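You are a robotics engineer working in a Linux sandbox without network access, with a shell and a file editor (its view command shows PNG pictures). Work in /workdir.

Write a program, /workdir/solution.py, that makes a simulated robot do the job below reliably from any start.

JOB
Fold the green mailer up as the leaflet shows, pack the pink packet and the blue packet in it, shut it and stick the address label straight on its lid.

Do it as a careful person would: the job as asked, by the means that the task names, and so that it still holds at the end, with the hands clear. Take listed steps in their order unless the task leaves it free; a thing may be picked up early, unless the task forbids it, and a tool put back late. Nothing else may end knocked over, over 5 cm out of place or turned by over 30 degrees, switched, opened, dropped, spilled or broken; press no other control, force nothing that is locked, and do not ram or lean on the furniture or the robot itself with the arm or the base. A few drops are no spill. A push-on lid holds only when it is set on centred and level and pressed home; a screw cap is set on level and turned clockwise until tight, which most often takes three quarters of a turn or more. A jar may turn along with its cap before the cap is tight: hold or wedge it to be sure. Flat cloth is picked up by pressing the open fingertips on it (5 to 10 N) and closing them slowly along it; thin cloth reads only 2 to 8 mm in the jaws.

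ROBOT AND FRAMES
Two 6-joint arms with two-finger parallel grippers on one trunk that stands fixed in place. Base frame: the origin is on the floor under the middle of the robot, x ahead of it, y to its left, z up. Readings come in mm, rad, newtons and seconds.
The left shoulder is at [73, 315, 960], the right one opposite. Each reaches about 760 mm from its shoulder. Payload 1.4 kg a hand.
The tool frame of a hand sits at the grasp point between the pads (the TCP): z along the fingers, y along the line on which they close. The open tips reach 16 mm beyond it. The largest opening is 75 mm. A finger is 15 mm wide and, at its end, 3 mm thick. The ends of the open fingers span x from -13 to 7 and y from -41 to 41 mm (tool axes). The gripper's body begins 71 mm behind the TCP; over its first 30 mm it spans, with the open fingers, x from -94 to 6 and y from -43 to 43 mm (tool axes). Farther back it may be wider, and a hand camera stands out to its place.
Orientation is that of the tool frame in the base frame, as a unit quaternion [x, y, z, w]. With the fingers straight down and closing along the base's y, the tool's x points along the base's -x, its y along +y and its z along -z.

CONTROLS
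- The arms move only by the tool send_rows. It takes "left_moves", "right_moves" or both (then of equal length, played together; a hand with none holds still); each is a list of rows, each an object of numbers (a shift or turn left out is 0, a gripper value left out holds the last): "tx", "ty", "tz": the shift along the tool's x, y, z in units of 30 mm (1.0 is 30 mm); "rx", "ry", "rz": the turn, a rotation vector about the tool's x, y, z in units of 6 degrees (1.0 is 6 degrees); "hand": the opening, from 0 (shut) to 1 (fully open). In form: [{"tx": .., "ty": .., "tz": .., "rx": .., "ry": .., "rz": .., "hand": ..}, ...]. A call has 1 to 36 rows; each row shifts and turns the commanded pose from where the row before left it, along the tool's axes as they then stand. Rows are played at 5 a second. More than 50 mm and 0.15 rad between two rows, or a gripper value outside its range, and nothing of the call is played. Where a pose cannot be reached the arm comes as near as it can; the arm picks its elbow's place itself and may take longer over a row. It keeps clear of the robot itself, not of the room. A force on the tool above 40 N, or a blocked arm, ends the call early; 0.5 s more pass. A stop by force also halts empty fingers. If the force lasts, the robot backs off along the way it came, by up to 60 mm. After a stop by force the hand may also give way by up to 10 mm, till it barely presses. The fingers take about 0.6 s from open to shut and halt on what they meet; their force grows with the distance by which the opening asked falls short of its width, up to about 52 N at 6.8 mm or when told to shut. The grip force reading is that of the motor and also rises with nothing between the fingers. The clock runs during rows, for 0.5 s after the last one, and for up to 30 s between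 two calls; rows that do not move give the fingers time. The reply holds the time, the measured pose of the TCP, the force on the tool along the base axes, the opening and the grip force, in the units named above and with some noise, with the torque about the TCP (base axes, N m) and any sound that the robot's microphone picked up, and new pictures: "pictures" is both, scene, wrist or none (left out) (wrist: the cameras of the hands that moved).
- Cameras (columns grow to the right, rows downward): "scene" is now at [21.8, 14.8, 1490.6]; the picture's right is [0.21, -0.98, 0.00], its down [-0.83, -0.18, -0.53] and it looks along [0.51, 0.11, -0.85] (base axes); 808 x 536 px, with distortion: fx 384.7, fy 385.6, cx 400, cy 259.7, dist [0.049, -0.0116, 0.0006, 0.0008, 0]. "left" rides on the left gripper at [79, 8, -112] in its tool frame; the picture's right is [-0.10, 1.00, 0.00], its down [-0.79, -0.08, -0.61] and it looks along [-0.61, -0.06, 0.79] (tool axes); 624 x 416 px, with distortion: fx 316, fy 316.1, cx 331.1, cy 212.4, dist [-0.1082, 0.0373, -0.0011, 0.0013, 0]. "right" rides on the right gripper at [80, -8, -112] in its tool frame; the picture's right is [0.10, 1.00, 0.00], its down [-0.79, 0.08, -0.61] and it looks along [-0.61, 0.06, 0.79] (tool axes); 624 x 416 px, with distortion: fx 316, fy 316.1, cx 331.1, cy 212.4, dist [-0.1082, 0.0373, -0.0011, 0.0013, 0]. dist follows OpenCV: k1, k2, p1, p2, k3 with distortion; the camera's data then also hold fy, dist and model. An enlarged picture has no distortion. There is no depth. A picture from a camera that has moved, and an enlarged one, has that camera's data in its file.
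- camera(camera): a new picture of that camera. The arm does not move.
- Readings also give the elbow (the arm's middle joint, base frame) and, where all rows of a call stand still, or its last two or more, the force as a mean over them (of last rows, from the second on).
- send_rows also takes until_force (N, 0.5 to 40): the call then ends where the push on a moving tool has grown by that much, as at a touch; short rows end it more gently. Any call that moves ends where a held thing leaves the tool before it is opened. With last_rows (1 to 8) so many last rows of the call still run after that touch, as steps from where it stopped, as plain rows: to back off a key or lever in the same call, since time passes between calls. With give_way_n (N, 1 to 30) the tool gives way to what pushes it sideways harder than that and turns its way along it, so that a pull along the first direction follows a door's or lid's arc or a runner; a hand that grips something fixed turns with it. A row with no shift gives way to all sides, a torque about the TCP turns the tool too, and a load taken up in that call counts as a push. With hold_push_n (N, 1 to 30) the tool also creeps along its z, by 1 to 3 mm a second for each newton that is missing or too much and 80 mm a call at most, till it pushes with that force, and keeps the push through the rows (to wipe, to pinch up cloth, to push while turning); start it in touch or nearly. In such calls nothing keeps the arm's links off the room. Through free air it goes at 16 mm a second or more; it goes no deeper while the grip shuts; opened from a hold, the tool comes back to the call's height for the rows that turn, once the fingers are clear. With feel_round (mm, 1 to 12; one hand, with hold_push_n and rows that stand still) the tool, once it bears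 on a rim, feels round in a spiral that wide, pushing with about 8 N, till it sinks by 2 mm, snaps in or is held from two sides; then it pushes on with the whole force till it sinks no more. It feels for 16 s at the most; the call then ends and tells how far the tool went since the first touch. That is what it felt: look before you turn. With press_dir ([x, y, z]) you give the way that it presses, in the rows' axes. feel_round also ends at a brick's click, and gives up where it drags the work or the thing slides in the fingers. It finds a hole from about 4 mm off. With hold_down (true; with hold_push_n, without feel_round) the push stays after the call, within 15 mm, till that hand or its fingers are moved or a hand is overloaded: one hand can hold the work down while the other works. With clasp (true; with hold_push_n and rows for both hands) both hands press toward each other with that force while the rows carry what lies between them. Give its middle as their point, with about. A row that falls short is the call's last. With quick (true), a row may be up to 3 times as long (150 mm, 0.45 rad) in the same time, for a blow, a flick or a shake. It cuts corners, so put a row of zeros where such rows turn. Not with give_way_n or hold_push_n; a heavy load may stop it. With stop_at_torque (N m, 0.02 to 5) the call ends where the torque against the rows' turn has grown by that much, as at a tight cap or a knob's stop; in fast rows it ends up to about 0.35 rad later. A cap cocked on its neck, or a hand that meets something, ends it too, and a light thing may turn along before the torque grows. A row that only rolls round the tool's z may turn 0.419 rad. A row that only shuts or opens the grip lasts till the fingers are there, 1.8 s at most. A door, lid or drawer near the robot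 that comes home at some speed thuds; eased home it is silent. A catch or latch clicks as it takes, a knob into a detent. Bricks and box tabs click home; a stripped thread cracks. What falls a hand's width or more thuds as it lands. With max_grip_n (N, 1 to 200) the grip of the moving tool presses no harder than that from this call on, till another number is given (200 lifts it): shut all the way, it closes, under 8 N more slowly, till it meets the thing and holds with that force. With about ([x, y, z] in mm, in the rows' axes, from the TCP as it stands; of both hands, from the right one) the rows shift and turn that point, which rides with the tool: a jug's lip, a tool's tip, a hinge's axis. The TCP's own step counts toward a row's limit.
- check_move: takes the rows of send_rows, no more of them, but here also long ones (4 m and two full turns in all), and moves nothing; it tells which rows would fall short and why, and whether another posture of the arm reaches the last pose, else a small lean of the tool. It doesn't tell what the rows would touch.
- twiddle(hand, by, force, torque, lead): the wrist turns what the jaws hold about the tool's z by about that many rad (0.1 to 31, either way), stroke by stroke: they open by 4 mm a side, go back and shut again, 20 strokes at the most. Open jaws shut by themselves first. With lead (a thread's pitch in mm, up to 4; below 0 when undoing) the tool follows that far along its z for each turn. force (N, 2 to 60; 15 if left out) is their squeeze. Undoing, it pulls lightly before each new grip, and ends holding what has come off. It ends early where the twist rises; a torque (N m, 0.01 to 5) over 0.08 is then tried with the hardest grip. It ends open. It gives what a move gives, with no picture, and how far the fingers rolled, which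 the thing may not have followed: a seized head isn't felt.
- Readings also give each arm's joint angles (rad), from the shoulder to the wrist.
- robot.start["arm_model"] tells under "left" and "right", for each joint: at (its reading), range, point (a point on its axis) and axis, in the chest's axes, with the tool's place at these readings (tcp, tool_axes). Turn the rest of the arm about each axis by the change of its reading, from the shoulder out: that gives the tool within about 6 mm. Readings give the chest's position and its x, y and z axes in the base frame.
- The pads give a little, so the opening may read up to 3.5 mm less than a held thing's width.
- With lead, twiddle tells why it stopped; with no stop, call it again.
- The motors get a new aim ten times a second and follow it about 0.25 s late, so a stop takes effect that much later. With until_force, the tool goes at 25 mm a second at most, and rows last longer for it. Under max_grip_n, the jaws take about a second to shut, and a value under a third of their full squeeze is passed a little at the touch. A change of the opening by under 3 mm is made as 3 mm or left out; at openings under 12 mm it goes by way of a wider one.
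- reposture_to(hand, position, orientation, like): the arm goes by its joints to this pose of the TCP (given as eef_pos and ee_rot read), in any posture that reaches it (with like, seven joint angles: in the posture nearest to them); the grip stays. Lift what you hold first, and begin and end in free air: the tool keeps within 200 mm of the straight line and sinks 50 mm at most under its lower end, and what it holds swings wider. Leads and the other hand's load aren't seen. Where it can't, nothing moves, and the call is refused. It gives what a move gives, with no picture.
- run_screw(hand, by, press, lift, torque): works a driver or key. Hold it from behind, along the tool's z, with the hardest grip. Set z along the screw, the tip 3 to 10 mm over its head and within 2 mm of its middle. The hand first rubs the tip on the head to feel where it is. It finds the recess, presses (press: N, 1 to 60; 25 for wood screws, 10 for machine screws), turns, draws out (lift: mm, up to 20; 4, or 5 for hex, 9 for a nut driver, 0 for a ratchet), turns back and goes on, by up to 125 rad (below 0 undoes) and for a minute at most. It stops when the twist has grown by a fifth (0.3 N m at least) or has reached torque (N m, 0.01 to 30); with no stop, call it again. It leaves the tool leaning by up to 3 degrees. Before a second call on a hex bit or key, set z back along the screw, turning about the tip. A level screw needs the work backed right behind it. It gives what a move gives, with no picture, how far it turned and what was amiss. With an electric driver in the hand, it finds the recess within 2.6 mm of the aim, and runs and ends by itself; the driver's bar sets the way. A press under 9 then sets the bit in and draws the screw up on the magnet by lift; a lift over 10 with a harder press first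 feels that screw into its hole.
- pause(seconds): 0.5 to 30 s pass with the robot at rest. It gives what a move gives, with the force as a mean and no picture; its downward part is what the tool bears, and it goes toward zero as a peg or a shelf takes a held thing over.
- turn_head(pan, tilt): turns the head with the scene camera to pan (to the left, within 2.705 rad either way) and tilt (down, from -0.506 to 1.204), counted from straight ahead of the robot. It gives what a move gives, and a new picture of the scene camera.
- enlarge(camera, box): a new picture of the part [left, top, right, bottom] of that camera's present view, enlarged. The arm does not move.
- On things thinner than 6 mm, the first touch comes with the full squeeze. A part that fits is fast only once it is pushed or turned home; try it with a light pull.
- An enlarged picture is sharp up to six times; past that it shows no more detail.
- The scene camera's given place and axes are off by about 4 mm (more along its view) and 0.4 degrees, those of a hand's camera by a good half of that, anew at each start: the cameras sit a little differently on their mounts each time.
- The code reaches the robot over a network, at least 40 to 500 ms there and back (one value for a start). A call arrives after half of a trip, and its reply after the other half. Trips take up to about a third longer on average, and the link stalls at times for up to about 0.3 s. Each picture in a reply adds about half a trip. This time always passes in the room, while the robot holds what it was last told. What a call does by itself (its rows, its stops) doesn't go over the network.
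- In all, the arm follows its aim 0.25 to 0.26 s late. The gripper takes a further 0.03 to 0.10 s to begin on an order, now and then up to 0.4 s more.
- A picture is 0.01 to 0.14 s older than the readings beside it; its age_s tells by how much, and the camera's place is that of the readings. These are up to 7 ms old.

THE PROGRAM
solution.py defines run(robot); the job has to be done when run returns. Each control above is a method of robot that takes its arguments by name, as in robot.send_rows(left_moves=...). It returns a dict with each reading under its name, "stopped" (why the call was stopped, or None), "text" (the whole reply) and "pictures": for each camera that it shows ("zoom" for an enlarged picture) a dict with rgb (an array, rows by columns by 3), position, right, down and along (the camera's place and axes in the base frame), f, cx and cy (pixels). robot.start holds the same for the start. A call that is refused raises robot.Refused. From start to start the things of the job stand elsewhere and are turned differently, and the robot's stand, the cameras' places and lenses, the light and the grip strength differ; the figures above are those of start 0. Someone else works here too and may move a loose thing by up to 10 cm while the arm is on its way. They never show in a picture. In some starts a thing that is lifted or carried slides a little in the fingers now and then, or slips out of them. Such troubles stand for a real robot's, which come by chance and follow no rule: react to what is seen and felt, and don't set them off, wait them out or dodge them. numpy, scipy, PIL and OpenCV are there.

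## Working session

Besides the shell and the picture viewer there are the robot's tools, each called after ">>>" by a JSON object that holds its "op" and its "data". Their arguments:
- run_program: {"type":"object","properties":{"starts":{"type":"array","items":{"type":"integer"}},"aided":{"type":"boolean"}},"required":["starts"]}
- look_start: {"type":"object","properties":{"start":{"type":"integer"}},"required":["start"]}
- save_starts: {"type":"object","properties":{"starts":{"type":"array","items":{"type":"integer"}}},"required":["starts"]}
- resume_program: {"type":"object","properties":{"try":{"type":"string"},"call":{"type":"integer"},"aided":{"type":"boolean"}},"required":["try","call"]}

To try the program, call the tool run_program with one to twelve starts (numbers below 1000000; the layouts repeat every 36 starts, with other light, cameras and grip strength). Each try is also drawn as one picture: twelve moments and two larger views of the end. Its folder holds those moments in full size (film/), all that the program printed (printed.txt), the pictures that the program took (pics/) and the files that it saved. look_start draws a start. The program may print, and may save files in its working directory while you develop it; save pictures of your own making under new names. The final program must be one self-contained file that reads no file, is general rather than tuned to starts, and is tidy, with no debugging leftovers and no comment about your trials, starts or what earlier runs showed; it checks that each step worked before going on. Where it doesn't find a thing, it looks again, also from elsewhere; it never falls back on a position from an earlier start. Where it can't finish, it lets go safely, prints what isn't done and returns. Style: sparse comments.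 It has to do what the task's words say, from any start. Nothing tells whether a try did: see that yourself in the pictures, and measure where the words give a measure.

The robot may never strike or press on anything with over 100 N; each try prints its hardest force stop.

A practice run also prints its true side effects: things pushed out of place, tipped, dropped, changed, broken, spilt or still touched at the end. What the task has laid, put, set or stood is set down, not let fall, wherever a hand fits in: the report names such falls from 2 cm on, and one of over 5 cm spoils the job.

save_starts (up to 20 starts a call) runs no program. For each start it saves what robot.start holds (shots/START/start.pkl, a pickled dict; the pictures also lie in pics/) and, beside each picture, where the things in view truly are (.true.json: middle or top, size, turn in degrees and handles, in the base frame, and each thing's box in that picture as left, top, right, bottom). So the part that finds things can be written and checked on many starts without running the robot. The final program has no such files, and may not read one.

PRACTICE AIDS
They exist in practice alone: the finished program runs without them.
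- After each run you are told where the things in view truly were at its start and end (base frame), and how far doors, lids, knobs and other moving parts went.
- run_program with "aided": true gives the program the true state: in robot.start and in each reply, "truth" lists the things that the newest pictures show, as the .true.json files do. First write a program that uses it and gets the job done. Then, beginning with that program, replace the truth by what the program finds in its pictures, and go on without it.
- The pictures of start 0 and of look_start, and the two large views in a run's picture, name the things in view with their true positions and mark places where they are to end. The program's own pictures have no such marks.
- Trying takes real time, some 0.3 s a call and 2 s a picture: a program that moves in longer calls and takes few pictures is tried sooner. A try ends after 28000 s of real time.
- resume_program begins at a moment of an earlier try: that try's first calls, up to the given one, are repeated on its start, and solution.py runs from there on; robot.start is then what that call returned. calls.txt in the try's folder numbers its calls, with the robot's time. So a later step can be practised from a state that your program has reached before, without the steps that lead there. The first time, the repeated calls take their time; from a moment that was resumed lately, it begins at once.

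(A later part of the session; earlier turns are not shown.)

```bash
cd /workdir && cat src/core.py src/blank.py src/shape.py
```

```text
import math
from collections import namedtuple
from functools import lru_cache

import cv2
import numpy as np
from scipy.optimize import least_squares
from scipy.sparse.csgraph import dijkstra
from scipy.spatial import ConvexHull
from scipy.spatial.transform import Rotation

TABLE = 740.0
DOWN = np.diag([-1.0, 1.0, -1.0])
Q_LOW = np.array([-2.58, -1.535, 0.035, -1.535, 0.035, -2.059])
Q_HIGH = np.array([3.01, 2.059, 3.054, 1.535, 3.106, 2.059])
LAG = np.radians([0.17, 0.5, 0.36, 0.23, 0.34, 0.3])
STIFFNESS = np.array([80.0, 80.0, 80.0, 10.0, 10.0, 10.0])
FLEX = np.radians([0.04, 0.04, 0.04, 0.33, 0.35, 0.1])
TIP = np.array([1.0, 0.0, 14.5])
UP = np.array([0.0, 0.0, 1.0])
NONE = np.zeros(3)
WIDEST = 75.0


class Failed(Exception):
    pass


def sin(degrees):
    return math.sin(math.radians(degrees))


def cos(degrees):
    return math.cos(math.radians(degrees))


def cross(a, b):
    return np.array([a[1] * b[2] - a[2] * b[1], a[2] * b[0] - a[0] * b[2], a[0] * b[1] - a[1] * b[0]])


def unit(v):
    v = np.asarray(v, float)
    return v / np.linalg.norm(v, axis=-1, keepdims=True)


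def rot_x(a):
    c, s = math.cos(a), math.sin(a)
    return np.array([[1, 0, 0], [0, c, -s], [0, s, c]])


def rot_y(a):
    c, s = math.cos(a), math.sin(a)
    return np.array([[c, 0, s], [0, 1, 0], [-s, 0, c]])


def rot_z(a):
    c, s = math.cos(a), math.sin(a)
    return np.array([[c, -s, 0], [s, c, 0], [0, 0, 1]])


def rot_exp(v):
    return cv2.Rodrigues(np.asarray(v, float))[0]


def rot_log(R):
    return Rotation.from_matrix(R).as_rotvec()


def frame(R=None, p=(0, 0, 0)):
    T = np.eye(4)
    if R is not None:
        T[:3, :3] = R
    T[:3, 3] = p
    return T


def inverse(T):
    return frame(T[:3, :3].T, -T[:3, :3].T @ T[:3, 3])


def apply(T, p):
    return np.asarray(p, float) @ T[:3, :3].T + T[:3, 3]


def nudge(x, about=(0, 0, 0)):
    R = rot_exp(x[3:6])
    return frame(R, x[:3] + np.asarray(about) - R @ about)


def shifted(T, d):
    return frame(T[:3, :3], T[:3, 3] + d)


def blend(A, B, s):
    R = A[:3, :3] @ rot_exp(s * rot_log(A[:3, :3].T @ B[:3, :3]))
    return frame(R, A[:3, 3] + s * (B[:3, 3] - A[:3, 3]))


def gap(A, B):
    c = (np.trace(A[:3, :3].T @ B[:3, :3]) - 1) / 2
    return np.linalg.norm(B[:3, 3] - A[:3, 3]), math.acos(min(1.0, max(-1.0, c)))


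def wrap(a):
    return (a + math.pi) % (2 * math.pi) - math.pi


def attitude(yaw=0.0, pitch=0.0, roll=0.0):
    """Fingers down at zero; pitch swings them along the heading, roll to its left (degrees)."""
    return rot_z(math.radians(yaw)) @ rot_y(-math.radians(pitch)) @ rot_x(math.radians(roll)) @ DOWN


class Arm:
    """Kinematics of one arm, with the errors between its readings and its true pose."""

    def __init__(self, name):
        self.name = name
        self.side = 1 if name == "left" else -1
        self.shoulder = np.array([60.0, 300.0 * self.side, 960.0])
        self.offset = np.zeros(6)
        self.base = np.eye(4)
        self.mount = np.eye(4)
        self.trim = np.zeros(6)
        self.way = np.zeros(6)
        self.lead = np.zeros(6)
        self.grip = 1.0
        self.q = self.aim = self.sent = None

    def links(self, q):
        s = self.side
        yaw = rot_z(-s * q[0])
        shoulder = self.shoulder + yaw @ [20, 0, 0]
        elbow = shoulder + yaw @ rot_y(q[1]) @ [0, 0, 264]
        wrist = elbow + yaw @ rot_y(q[1] + q[2]) @ [-60, 0, 245]
        R = yaw @ rot_y(q[1] + q[2] + q[3] - math.pi)
        knuckle = wrist - 74 * R[:, 2]
        R = R @ rot_x(s * (q[4] - math.pi / 2)) @ rot_z(s * q[5]) @ DOWN
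        return frame(R, knuckle + R @ [44, 0, 166.3]), np.array([shoulder, elbow, wrist, knuckle])

    def joints_for(self, T):
        s = self.side
        d = apply(T, [-44, 0, -166.3]) - self.shoulder
        heading = math.atan2(d[1], d[0])
        M = rot_z(-heading) @ T[:3, :3] @ DOWN
        tilt = math.atan2(M[0, 2], M[2, 2])
        r = math.hypot(d[0], d[1]) - 20 + 74 * math.sin(tilt)
        z = d[2] + 74 * math.cos(tilt)
        reach, fore = math.hypot(r, z), math.hypot(245, 60)
        bend = math.acos(max(-1.0, min(1.0, (reach ** 2 - 264 ** 2 - fore ** 2) / (2 * 264 * fore))))
        q2 = math.atan2(r, z) - math.atan2(fore * math.sin(bend), 264 + fore * math.cos(bend))
        q3 = bend + math.atan2(60, 245)
        return np.array([-s * heading, q2, q3, tilt + math.pi - q2 - q3,
                         math.pi / 2 - s * math.asin(M[1, 2]), s * math.atan2(M[1, 0], M[1, 1])])

    def sag(self, q):
        T, (shoulder, elbow, wrist, knuckle) = self.links(q)
        out = np.array([math.cos(q[0]), -self.side * math.sin(q[0]), 0])
        mass = apply(T, [-35, 0, -105])
        lever = mass - knuckle
        weight = np.array([-lever[1], lever[0], 0]) * 0.00687
        turn = cross([-out[1], out[0], 0], wrist - knuckle) * self.side / 74
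        g = np.array([0, (5.5 * elbow + 16.5 * wrist + 3.4 * knuckle + 6.9 * mass - 32.3 * shoulder) @ out / 1000 + 1.4,
                      0, (5.6 * knuckle + 6.87 * mass - 12.47 * wrist) @ out / 1000,
                      weight @ turn, -self.side * weight @ T[:3, 2]])
        return np.radians(g * [0, 0.04, 0, 0.33, 0.35, 0.1] + np.tanh(g / 0.03) * [0, 0, 0, 0.09, 0.05, 0.15])

    def true_pose(self, q, way=0.0):
        return self.base @ self.links(q + self.offset + self.sag(q) - [0.0023 * way, 0, 0, 0, 0, 0])[0]

    def solve(self, T):
        q = self.joints_for(inverse(self.base) @ T) - self.offset
        return q - self.sag(q)

    def levers(self, q, at=TIP):
        """Joint torques (N m) per newton at a tool point."""
        T, (shoulder, elbow, wrist, knuckle) = self.links(q)
        s, p = self.side, apply(T, at)
        across = np.array([s * math.sin(q[0]), math.cos(q[0]), 0])
        axes = [[0, 0, -s], across, across, across, s * cross(across, wrist - knuckle) / 74, -s * T[:3, 2]]
        return cross(np.transpose(axes), (p - [self.shoulder, shoulder, elbow, wrist, knuckle, knuckle]).T).T / 1000

    def lean(self, q, force, at=TIP):
        """How far the command must lead the joints for the tool point to exert this force."""
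        return self.levers(q, at) @ force * (1 / STIFFNESS + FLEX)

    def exerted(self, at=TIP):
        """The force that a tool point exerts, judged by how far the joints trail their command."""
        trail = (self.joints_for(self.sent) - self.q) / LAG
        return np.linalg.lstsq(self.levers(self.q, at) / (STIFFNESS * LAG)[:, None], trail, rcond=None)[0]

    def shortfall(self, at=TIP):
        """The further force at a tool point that would bring it to its goal."""
        return np.linalg.solve(self.give(at) + np.eye(3), self.miss(at))

    def give(self, at=TIP):
        """How far (mm) a tool point yields to each newton."""
        J = self.levers(self.q, at)
        return 1000 * J.T @ (J / STIFFNESS[:, None])

    def miss(self, at=TIP):
        return apply(self.goal, at) - apply(self.pose, at)

    def slack(self, q):
        """Distance (rad) to the nearest joint limit or to the stretched elbow."""
        return min((q - Q_LOW).min(), (Q_HIGH - q).min(), q[2] - 0.4)

    def check(self, qs):
        worst = min(qs, key=self.slack)
        if self.slack(worst) < -0.02:
            raise Failed(f"the {self.name} arm does not reach (joints {np.round(worst, 2).tolist()})")
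        return qs

    @property
    def pose(self):
        load = (self.aim + self.lead - self.q) * STIFFNESS * self.lead.any()
        return self.true_pose(self.q - FLEX * load, self.way[0])

    @property
    def goal(self):
        return self.true_pose(self.aim)


class Body:
    """The robot, commanded in true poses."""

    def __init__(self, robot):
        self.robot = robot
        self.left, self.right = self.arms = Arm("left"), Arm("right")
        self.take(robot.start)
        for arm in self.arms:
            self.resync(arm)

    def take(self, reply):
        self.reply = reply
        for arm in self.arms:
            n = arm.name
            if n + "_eef_pos" not in reply:
                continue
            arm.read = frame(Rotation.from_quat(reply[n + "_ee_rot"]).as_matrix(), reply[n + "_eef_pos"])
            arm.q = np.array(reply[n + "_joint angles"])[[0, 1, 3, 4, 5, 6]]
            arm.force = np.array(reply.get(n + "_mean force", reply[n + "_wrist_force"]))
            arm.opening = reply[n + "_opening"]
        return reply

    def resync(self, arm):
        arm.sent, arm.aim, arm.trim, arm.lead = arm.read.copy(), arm.q.copy(), np.zeros(6), np.zeros(6)

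    def rows(self, arm, steps):
        out = []
        for q, grip, lead in steps:
            arm.way = np.clip(arm.way + (q - arm.aim) / 0.004, -1, 1)
            arm.trim = arm.trim * np.exp(-np.abs(q - arm.aim) / 0.05)
            arm.aim, arm.lead = q, lead
            T = arm.links(q + arm.trim + LAG * arm.way + lead)[0]
            step = inverse(arm.sent) @ T
            arm.sent = T
            values = np.r_[step[:3, 3] / 30, np.degrees(rot_log(step[:3, :3])) / 6]
            row = dict(zip(("tx", "ty", "tz", "rx", "ry", "rz"), values.tolist()))
            if grip is not None:
                row["hand"] = arm.grip = float(grip)
            out.append(row)
        return out

    def parted(self, paths, grips, leads):
        """Each arm's (joints, grip, lead) row by row, with long steps cut up."""
        n = len(next(iter(paths.values())))
        steps = {a: [(a.aim, None, a.lead)] for a in paths}
        for i in range(n):
            ends = {a: (qs[i], leads[a][i] if a in leads else a.lead) for a, qs in paths.items()}
            starts = {a: steps[a][-1] for a in paths}
            sizes = [gap(a.links(starts[a][0] + starts[a][2])[0], a.links(q + lead)[0]) for a, (q, lead) in ends.items()]
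            parts = max(1, *(math.ceil(max(d / 36, turn / 0.11)) for d, turn in sizes))
            for arm, (q, lead) in ends.items():
                q0, _, lead0 = starts[arm]
                grip = grips[arm][i] if np.ndim(grips.get(arm)) else grips.get(arm)
                steps[arm] += [(q0 + (q - q0) * k / parts, grip, lead0 + (lead - lead0) * k / parts)
                               for k in range(1, parts + 1)]
        return {a: rows[1:] for a, rows in steps.items()}

    def play(self, paths, grips=None, leads=None, **options):
        """Play joint paths of equal length, one per arm."""
        steps = self.parted(paths, grips or {}, leads or {})
        for i in range(0, len(next(iter(steps.values()))), 36):
            moves = {a.name + "_moves": self.rows(a, rows[i:i + 36]) for a, rows in steps.items()}
            reply = self.take(self.robot.send_rows(**moves, **options))
            if reply["stopped"] or "out of reach" in reply["text"]:
                for arm in paths:
                    self.resync(arm)
                return False
        return True

    def push(self, arm, poses, force, at=TIP, step=30.0, rows=4, grip=None):
        """Follow the poses while the force exerted at the tool point goes over to this one."""
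        qs = self.line(arm, poses, step, 0.1) if poses else [arm.aim]
        qs += qs[-1:] * (rows - len(qs))
        share = [min(1.0, (i + 1) / rows) for i in range(len(qs))]
        leads = [(1 - s) * arm.lead + s * arm.lean(q, np.asarray(force, float), at) for q, s in zip(qs, share)]
        return self.play({arm: qs}, {arm: grip}, {arm: leads})

    def steer(self, arm, poses, forces, at=TIP, grip=None):
        """Follow the poses, one a row, exerting these forces at the tool point."""
        qs = [arm.solve(T) for T in poses]
        arm.check(qs)
        return self.play({arm: qs}, {arm: grip}, {arm: [arm.lean(q, f, at) for q, f in zip(qs, forces)]})

    def stride(self, arm, T, force, at=TIP, rows=2, grip=None):
        """Go over to this pose and this force at the tool point in a few rows."""
        q, = arm.check([arm.solve(T)])
        lead, shares = arm.lean(q, np.asarray(force, float), at), np.arange(1, rows + 1) / rows
        return self.play({arm: [arm.aim + s * (q - arm.aim) for s in shares]}, {arm: grip},
                         {arm: [arm.lead + s * (lead - arm.lead) for s in shares]})

    def line(self, arm, poses, step, turn):
        """Joint path through the poses in straight pieces."""
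        out, last = [], arm.goal
        for T in poses:
            d, a = gap(last, T)
            n = max(1, math.ceil(max(d / step, a / turn)))
            out += [arm.solve(blend(last, T, (i + 1) / n)) for i in range(n)]
            last = T
        return arm.check(out)

    def move(self, arm, poses, step=30.0, turn=0.12, grip=None, **options):
        poses = [poses] if isinstance(poses, np.ndarray) else poses
        return self.play({arm: self.line(arm, poses, step, turn)}, {arm: grip}, **options)

    def sweep(self, arm, q, start=None):
        """Joint path that is straight in joint space."""
        start = arm.aim if start is None else start
        n = max(1, math.ceil(np.abs(q - start).max() / 0.1))
        while True:
            qs = [start + (q - start) * i / n for i in range(n + 1)]
            poses = [arm.links(k)[0] for k in qs]
            if all(d < 38 and a < 0.115 for d, a in map(gap, poses, poses[1:])):
                return qs[1:]
            n += 1 + n // 6

    def swing(self, targets, grips=None):
        paths = {a: self.sweep(a, q) for a, q in targets.items()}
        n = max(map(len, paths.values()))
        return self.play({a: p + p[-1:] * (n - len(p)) for a, p in paths.items()}, grips)

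    def hold(self, arm, rows=1, grip=None, **options):
        return self.play({arm: [arm.aim] * rows}, {arm: grip}, **options)

    def settle(self, *arms, tolerance=1.0, tries=4):
        """Work the joints against their friction until the free hands stand where they were sent."""
        for _ in range(tries):
            late = [a for a in arms if gap(a.true_pose(a.q), a.goal)[0] > tolerance]
            if not late:
                break
            for arm in late:
                miss = arm.aim - arm.q
                off, way = np.abs(miss) > 0.0012, np.sign(miss)
                further = off & (arm.way * way > 0.9)
                arm.trim = np.clip(np.where(further, arm.trim + 0.8 * miss, arm.trim * np.where(off, 0.5, 1)), -0.02, 0.02)
                arm.way = np.where(off, way, arm.way)
            self.play({a: [a.aim] for a in late})


def aimed(point, z, x, at=TIP):
    """Pose with the fingers along z, the camera side toward x and the tool point `at` on point."""
    z = unit(z)
    x = unit(np.asarray(x, float) - np.dot(x, z) * z)
    R = np.column_stack([x, cross(z, x), z])
    return frame(R, np.asarray(point, float) - R @ at)
def mirrored(points):
    return [(-u, v) for u, v in points][::-1]


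def symmetric(points):
    return points + mirrored(points)


def blank_panels():
    """Panels by name: parent, a point on the crease, the direction away from it, and the outline."""
    ear = [(85.4, 62.7), (136, 62.7), (139.5, 65.6), (139.5, 104.3), (115.3, 118), (85.4, 120.5)]
    panels = {
        "base": (None, (0, 0), (0, 0), symmetric([(88.5, -59), (88.5, 59)])),
        "front": ("base", (0, -59), (0, -1),
                  symmetric([(5.2, -113.1), (9.1, -117), (10.5, -122.2), (85.4, -122.2), (85.4, -59)])),
        "back": ("base", (0, 59), (0, 1), symmetric([(85.4, 59), (85.4, 122)])),
        "lid": ("back", (0, 122), (0, 1), symmetric([(77.3, 122), (77.3, 236.4)])),
        "tuck": ("lid", (0, 236.4), (0, 1),
                 symmetric([(72, 236.4), (72, 271.5), (70.2, 279.8), (65.8, 286.9), (59, 291.8), (50.5, 293.4)])),
    }
    right = {
        "front ear": ("front", 85.4, [(u, -v) for u, v in ear][::-1]),
        "back ear": ("back", 85.4, ear),
        "wing": ("lid", 77.3, [(77.3, 124), (93.7, 130.8), (104, 138.4), (117, 152.8), (130.7, 173.5),
                               (130.7, 211.6), (77.3, 229.6)]),
        "outer": ("base", 88.5, [(88.5, -60.1), (151.3, -60.1), (151.3, 60.1), (88.5, 60.1)]),
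        "top": ("outer", 151.3, [(151.3, -56.1), (158, -56.1), (158, 56.1), (151.3, 56.1)]),
        "inner": ("top", 158, [(158, -56), (219.1, -53), (219.1, 53), (158, 56)]),
    }
    for s in (1, -1):
        for name, (parent, u, outline) in right.items():
            parent = (parent, s) if parent in right else parent
            panels[name, s] = (parent, (s * u, 0), (s, 0), outline if s > 0 else mirrored(outline))
    return panels


PANELS = blank_panels()
CARD = 3.0


@lru_cache(4096)
def creased(name, angle):
    _, point, away, _ = PANELS[name]
    return nudge(np.array([0, 0, 0, away[1], -away[0], 0]) * math.radians(angle), np.array([*point, CARD / 2]))


def panel_pose(name, angles):
    """A panel's move from its place in the flat blank, for crease angles in degrees."""
    parent = PANELS[name][0]
    return panel_pose(parent, angles) @ creased(name, angles.get(name, 0.0)) if parent else np.eye(4)


def folded(angles):
    return {name: panel_pose(name, angles) for name in PANELS}


def crease_line(name, angles):
    """A point on a crease, and the axis about which it folds."""
    _, point, away, _ = PANELS[name]
    T = panel_pose(name, angles)
    return apply(T, [*point, CARD / 2]), T[:3, :3] @ [away[1], -away[0], 0]


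@lru_cache(None)
def panel_size(name):
    """A panel's length along its crease, and its width from there."""
    _, point, away, outline = PANELS[name]
    out = (np.array(outline) - point) @ away
    return np.ptp(np.array(outline)[out < 0.1] @ away[::-1]), out.max()


def crease_moment(name, angle, rest):
    """The moment (N mm) that holds a crease at this angle."""
    spring = max(12.0, 0.44 * abs(angle) + 5, 0.8 * abs(rest) + 9)
    ears = np.interp(angle, [135, 143], [0, 250]) if name in ("front", "back") else 0
    return ears + 1.35 * panel_size(name)[0] * min(1.0, max(-1.0 if rest < 10 else -0.2, (angle - rest) / spring))


def sprung_back(angle):
    return math.copysign(max(0.0, 0.56 * abs(angle) - 5), angle)
def block(x, y, z):
    return np.array([[a, b, c] for a in x for b in y for c in z], float)


def strung(p, q, pitch):
    return np.linspace(p, q, int(np.linalg.norm(np.subtract(q, p)) / pitch) + 2)


def thinned(points, pitch):
    return points[np.sort(np.unique((points / pitch).round(), axis=0, return_index=True)[1])]


class Shape:
    """Convex solids, known by their faces and by points along their edges."""

    def __init__(self, *solids, pitch=22.0):
        self.solids = solids
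        hulls = [ConvexHull(corners) for corners in solids]
        faces = [np.unique(hull.equations.round(4), axis=0) for hull in hulls]
        self.faces = np.concatenate(faces)
        self.ends = np.cumsum([0] + [len(f) for f in faces])
        edges = [strung(*hull.points[[s[i], s[i - 1]]], pitch) for hull in hulls for s in hull.simplices for i in range(3)]
        self.points = np.concatenate([*solids, thinned(np.concatenate(edges), pitch)])

    def distances(self, points):
        """Each solid's distance from the nearest of the points."""
        heights = self.faces[:, :3] @ points.T + self.faces[:, 3:]
        return np.array([heights[a:b].max(0).min() for a, b in zip(self.ends, self.ends[1:])])


FINGER = np.r_[block((-5, 6.5), (0, 2.5), [14.5]), block((-89, 24), (0, 30), [-50]), block((-89, 10), (0, 30), [-70])]
HAND_BODY = [block((-94, 8), (-43, 43), (-101, -71)), block((-76, -12), (-32, 32), (-200, -100)),
             block((62, 102), (-26, 26), (-135, -100)), block((-10, 70), (-8, 8), (-140, -125))]
TRUNK = [block((-100, 160), (-470, 470), (855, 900)), block((-100, 115), (-95, 95), (500, 1500))]


@lru_cache(None)
def hand_shape(opening):
    finger = FINGER + [0, opening / 2, 0]
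    return Shape(finger, finger * [1, -1, 1], *HAND_BODY)


def panel_points(outline, pitch=7.0):
    outline = np.array(outline, np.float32)
    (u0, v0), (u1, v1) = outline.min(0), outline.max(0)
    inner = [(u, v) for u in np.arange(u0, u1, 3 * pitch) for v in np.arange(v0, v1, 3 * pitch)
             if cv2.pointPolygonTest(outline, (float(u), float(v)), False) > 0]
    rim = np.concatenate([strung(p, q, pitch)[1:] for p, q in zip(outline, np.roll(outline, 1, 0))])
    points = np.r_[rim, np.reshape(inner, (-1, 2))]
    return np.c_[points, np.full(len(points), CARD / 2)]


PANEL_POINTS = {name: panel_points(panel[3]) for name, panel in PANELS.items()}


@lru_cache(256)
def card_points(angles, without=()):
    return np.concatenate([apply(T, PANEL_POINTS[name]) for name, T in folded(dict(angles)).items() if name not in without])
```

```bash
cd /workdir && cat src/plan.py src/mover.py
```

```text
# A hand's part in a step: it exerts force at its point `at` and may touch the panels `on` or the card within `near` of it.
# It is kept on course along the first `free` of its axes and follows the card along the others.
Touch = namedtuple("Touch", "pose opening force at on axes free near", defaults=(0.0, NONE, TIP, (), np.eye(3), 0, 0))
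Stage = namedtuple("Stage", "hands place angles")


def turn(axis, degrees):
    return rot_exp(math.radians(degrees) * unit(axis))


def leaning(right, back, spin, side=1):
    """Fingers down in the mailer's axes, the wrist leaning right and back, the camera spun from the front to the right."""
    down = np.array([[0.0, -1, 0], [-1, 0, 0], [0, 0, -1]])
    return rot_y(math.radians(side * right)) @ rot_x(-math.radians(back)) @ rot_z(math.radians(side * spin)) @ down


def posed(R, point, at=TIP):
    return frame(R, np.asarray(point, float) - R @ at)


def backed(touch, shift, **changes):
    return touch._replace(**{"pose": shifted(touch.pose, shift), "force": NONE, "free": 0, **changes})


def limbs(arm, q):
    """The hand's pose and points along the arm."""
    T, joints = arm.links(q + arm.offset)
    _, elbow, wrist, knuckle = apply(arm.base, joints)
    return arm.base @ T, np.array([knuckle, wrist, 0.75 * wrist + 0.25 * elbow, (wrist + elbow) / 2, elbow])


def apart(one, two):
    spare = [np.linalg.norm(one[2][:, None] - two[2], axis=2).min() - 145]
    for (shape, T, _), (other, U, limb) in ((one, two), (two, one)):
        spare += [shape.distances(apply(inverse(T) @ U, other.points)).min() - 15, shape.distances(apply(inverse(T), limb)).min() - 70]
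    return min(spare)


def margins(stage, room):
    """Spare distances (mm) from joint limits, the table, the room, the card and the other hand."""
    angles = tuple(stage.angles.items())
    card = apply(stage.place, card_points(angles))
    out = {"card room": room.distances(card[::2]).min() + 5, "card table": card[:, 2].min() - TABLE + 20}
    real, sent = [], []
    for arm, touch in stage.hands.items():
        q, shape, back = arm.solve(touch.pose), hand_shape(4 * round(touch.opening / 4)), inverse(touch.pose)
        reached, limb = limbs(arm, q)
        points = apply(touch.pose, shape.points)
        pressed = q + arm.lean(q, touch.force, touch.at) if touch.force.any() else q
        slack = 100 * min(arm.slack(q), arm.slack(pressed))
        short = gap(reached, touch.pose)[0] if q[2] + arm.offset[2] < 0.25 else 0
        near = shape.distances(apply(back, card))
        if touch.on or touch.near:
            others = apply(back @ stage.place, card_points(angles, touch.on))
            near[:2] = shape.distances(others[((others - touch.at) ** 2).sum(1) > touch.near ** 2])[:2]
        out[arm.name + " joints"] = min(slack, slack * math.sin(q[4]), 100 * math.sin(q[4]) - 17) - short
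        out[arm.name + " table"] = points[shape.points[:, 2] < -45, 2].min() - TABLE - CARD
        out[arm.name + " room"] = min(room.distances(points).min(), room.distances(limb).min() - 45)
        out[arm.name + " fingers"] = 2 * near[:2].min()
        out[arm.name + " card"] = min(near[2:].min(), np.linalg.norm(card[::6, None] - limb, axis=2).min() - 45)
        real.append((shape, touch.pose, limb))
        sent.append(real[-1] if pressed is q else (shape, *limbs(arm, pressed)))
    if len(real) == 2:
        out["hands"] = apart(*real)
        out["commands"] = apart(*sent) + 5 if any(t.force.any() for t in stage.hands.values()) else out["hands"] + 5
    return out


def choose(make, room, ranges, others=(), wanted=15.0, tries=4):
    """The settings, each given as (liked, low, high), that leave the most room in the stages that make(*settings) gives."""
    liked, low, high = np.array(ranges, float).T
    span = high - low

    def spare(x):
        return np.array([m for stage in make(*(low + (x - 1) * span)) for m in margins(stage, room).values()])

    def misfit(x):
        lack = np.maximum(wanted - spare(x), 0)
        return np.r_[lack * np.sqrt(1 + np.minimum(lack, 2 * wanted) / 4), 12 * (x - 1 - (liked - low) / span)]

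    random = np.random.default_rng(0)
    starts = [1 + (np.array(guess) - low) / span for guess in (liked, *others)]
    best = None
    for i in range(len(starts) + tries - 1):
        x = starts[i] if i < len(starts) else min(1 + random.random((15, len(span))), key=lambda x: (misfit(x) ** 2).sum())
        fit = least_squares(misfit, np.clip(x, 1.001, 1.999), bounds=(1, 2), diff_step=0.004, max_nfev=20, ftol=0.02, xtol=0.003)
        if best is None or fit.cost < best.cost:
            best, least = fit, spare(fit.x).min()
        if least > wanted / 2:
            break
    return low + (best.x - 1) * span, least
class Mover(Body):
    """Moves the hands among the things on the table."""

    def __init__(self, robot):
        super().__init__(robot)
        self.place, self.angles, self.things = np.eye(4), dict.fromkeys(PANELS, 0.0), {}
        self.furnish()

    def furnish(self):
        self.room = Shape(*TRUNK, *self.things.values(), pitch=500)

    def hand(self, side):
        return self.right if side > 0 else self.left

    def stage(self, hands, angles=None, place=None):
        return Stage(hands, self.place if place is None else place, {**self.angles, **(angles or {})})

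    def plan(self, what, make, ranges, others=()):
        settings, least = choose(make, self.room, ranges, others)
        if least < -2:
            raise Failed(f"there is no room to {what}")
        return settings

    def resting(self, arm):
        return Touch(posed(attitude(-15 * arm.side, 20), [330, 330 * arm.side, 1000]))

    def route(self, arm, touch, wanted=15.0):
        """Joint positions by which the arm gets to the pose, as clear of everything as may be."""
        other = self.hand(arm.side)
        opening = max(touch.opening, arm.grip * WIDEST)

        def spare(q):
            hands = {arm: Touch(arm.true_pose(q), opening), other: Touch(other.goal, other.grip * WIDEST)}
            return np.array([m for name, m in margins(self.stage(hands), self.room).items() if "joints" not in name])

        ends = [arm.goal, touch.pose]
        poses = [shifted(T, d) for T in ends for k in (50, 120, 200) for d in (k * UP, -k * T[:3, 2], k * unit([-0.3, arm.side, 1]))]
        poses += [shifted(blend(*ends, 0.5), [x, y * arm.side, z]) for x, y, z in ((0, 0, 120), (0, 120, 80), (-80, 60, 160))]
        nodes = [arm.aim, arm.solve(touch.pose)] + [q for q in map(arm.solve, poses + [self.resting(arm).pose]) if arm.slack(q) > 0.03]
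        needed = np.minimum(wanted, np.minimum(spare(nodes[0]), spare(nodes[1])) - 2)
        cost = np.linalg.norm((np.array(nodes)[:, None] - nodes) * [2, 2, 2, 1, 1, 1], axis=2) + 0.05
        tried = set()
        while True:
            before, way = dijkstra(cost, indices=0, return_predecessors=True)[1], [1]
            while way[0]:
                way.insert(0, before[way[0]])
            new = [leg for leg in zip(way, way[1:]) if leg not in tried]
            if not new:
                return [nodes[i] for i in way]
            for i, j in new:
                along = np.linspace(nodes[i], nodes[j], int(cost[i, j] / 0.09) + 3)
                cost[i, j] = cost[j, i] = cost[i, j] + max(0, max((needed - spare(q)).max() for q in along))
                tried |= {(i, j), (j, i)}

    def travel(self, arm, touch):
        way = self.route(arm, touch)
        path = [q for start, end in zip(way, way[1:]) for q in self.sweep(arm, end, start)]
        if not self.play({arm: arm.check(path)}, {arm: touch.opening / WIDEST}, {arm: np.zeros((len(path), 6))}):
            raise Failed(f"the {arm.name} arm was stopped on its way")

    def glide(self, *steps, step=15.0, rows=1, **options):
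        """Take the hands through these touches in straight lines, with their forces and openings."""
        arms = list(steps[0])
        paths, grips, leads = ({arm: [] for arm in arms} for _ in range(3))
        last = {arm: (arm.goal, arm.grip, arm.lead) for arm in arms}
        for hands in steps:
            sizes = [gap(last[arm][0], hands[arm].pose) for arm in arms]
            jaws = max(abs(t.opening - last[arm][1] * WIDEST) * t.force.any() for arm, t in hands.items())
            n = max(rows, *(math.ceil(max(d / step, a / 0.1, jaws / 6)) for d, a in sizes))
            for arm in arms:
                touch, (T, grip, lead) = hands[arm], last[arm]
                last[arm] = touch.pose, touch.opening / WIDEST, arm.lean(arm.solve(touch.pose), touch.force, touch.at)
                for s in np.arange(1, n + 1) / n:
                    paths[arm] += arm.check([arm.solve(blend(T, touch.pose, s))])
                    grips[arm].append(min(1.0, max(0.0, grip + s * (last[arm][1] - grip))))
                    leads[arm].append(lead + s * (last[arm][2] - lead))
        if not self.play(paths, grips, leads, **options):
            raise Failed("a hand was stopped")

    def guide(self, steps, limit=5.0, give=5.0, tolerance=4.0):
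        """Take the hands through these touches, pressing harder or less as they lag or run ahead."""
        slip = {arm: np.zeros(3) for arm in steps[0]}
        extra = {arm: np.zeros(3) for arm in steps[0]}
        for hands in steps:
            last = hands is steps[-1]
            for attempt in range(6 if last else 3):
                self.glide({arm: t._replace(pose=shifted(t.pose, slip[arm] @ t.axes), force=t.force + extra[arm] @ t.axes)
                            for arm, t in hands.items()}, rows=1 if attempt else 2)
                lags = []
                for arm, t in hands.items():
                    miss, free = t.axes @ (apply(t.pose, t.at) - apply(arm.pose, t.at)), t.axes[:t.free]
                    lag = miss[:t.free] + slip[arm][:t.free]
                    slip[arm][t.free:] = np.clip(-miss[t.free:], -give, give)
                    more = 0.8 * np.linalg.solve(free @ arm.give(t.at) @ free.T + np.eye(t.free), lag) + 0.04 * lag
                    extra[arm][:t.free] = np.clip(extra[arm][:t.free] + more, -limit, limit)
                    lags.append(np.linalg.norm(lag))
                    self.trace(arm, t, miss, extra[arm])
                if max(lags) < (2.0 if last else tolerance):
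                    break
            if max(lags) > 15:
                raise Failed("the card does not follow the hand")

    def approach(self, arm, touch, away):
        """Bring the hand to the touch from that far away, without its force."""
        self.travel(arm, backed(touch, away))
        self.glide({arm: backed(touch, 4 * unit(away) if touch.force.any() else NONE)})
        self.settle(arm, tries=2)

    def press(self, hands):
        (arm, touch), = hands.items()
        self.approach(arm, touch, 45 * UP)
        self.glide({arm: touch}, rows=4)

    def leave(self, arm, away, opening=None):
        touch = Touch(arm.goal, arm.grip * WIDEST)
        steps = [touch, touch] if arm.lead.any() else []
        if opening is not None:
            touch = touch._replace(opening=opening)
            steps += [touch] * 3
        self.glide(*[{arm: t} for t in steps + [backed(touch, away)]], step=20)
```

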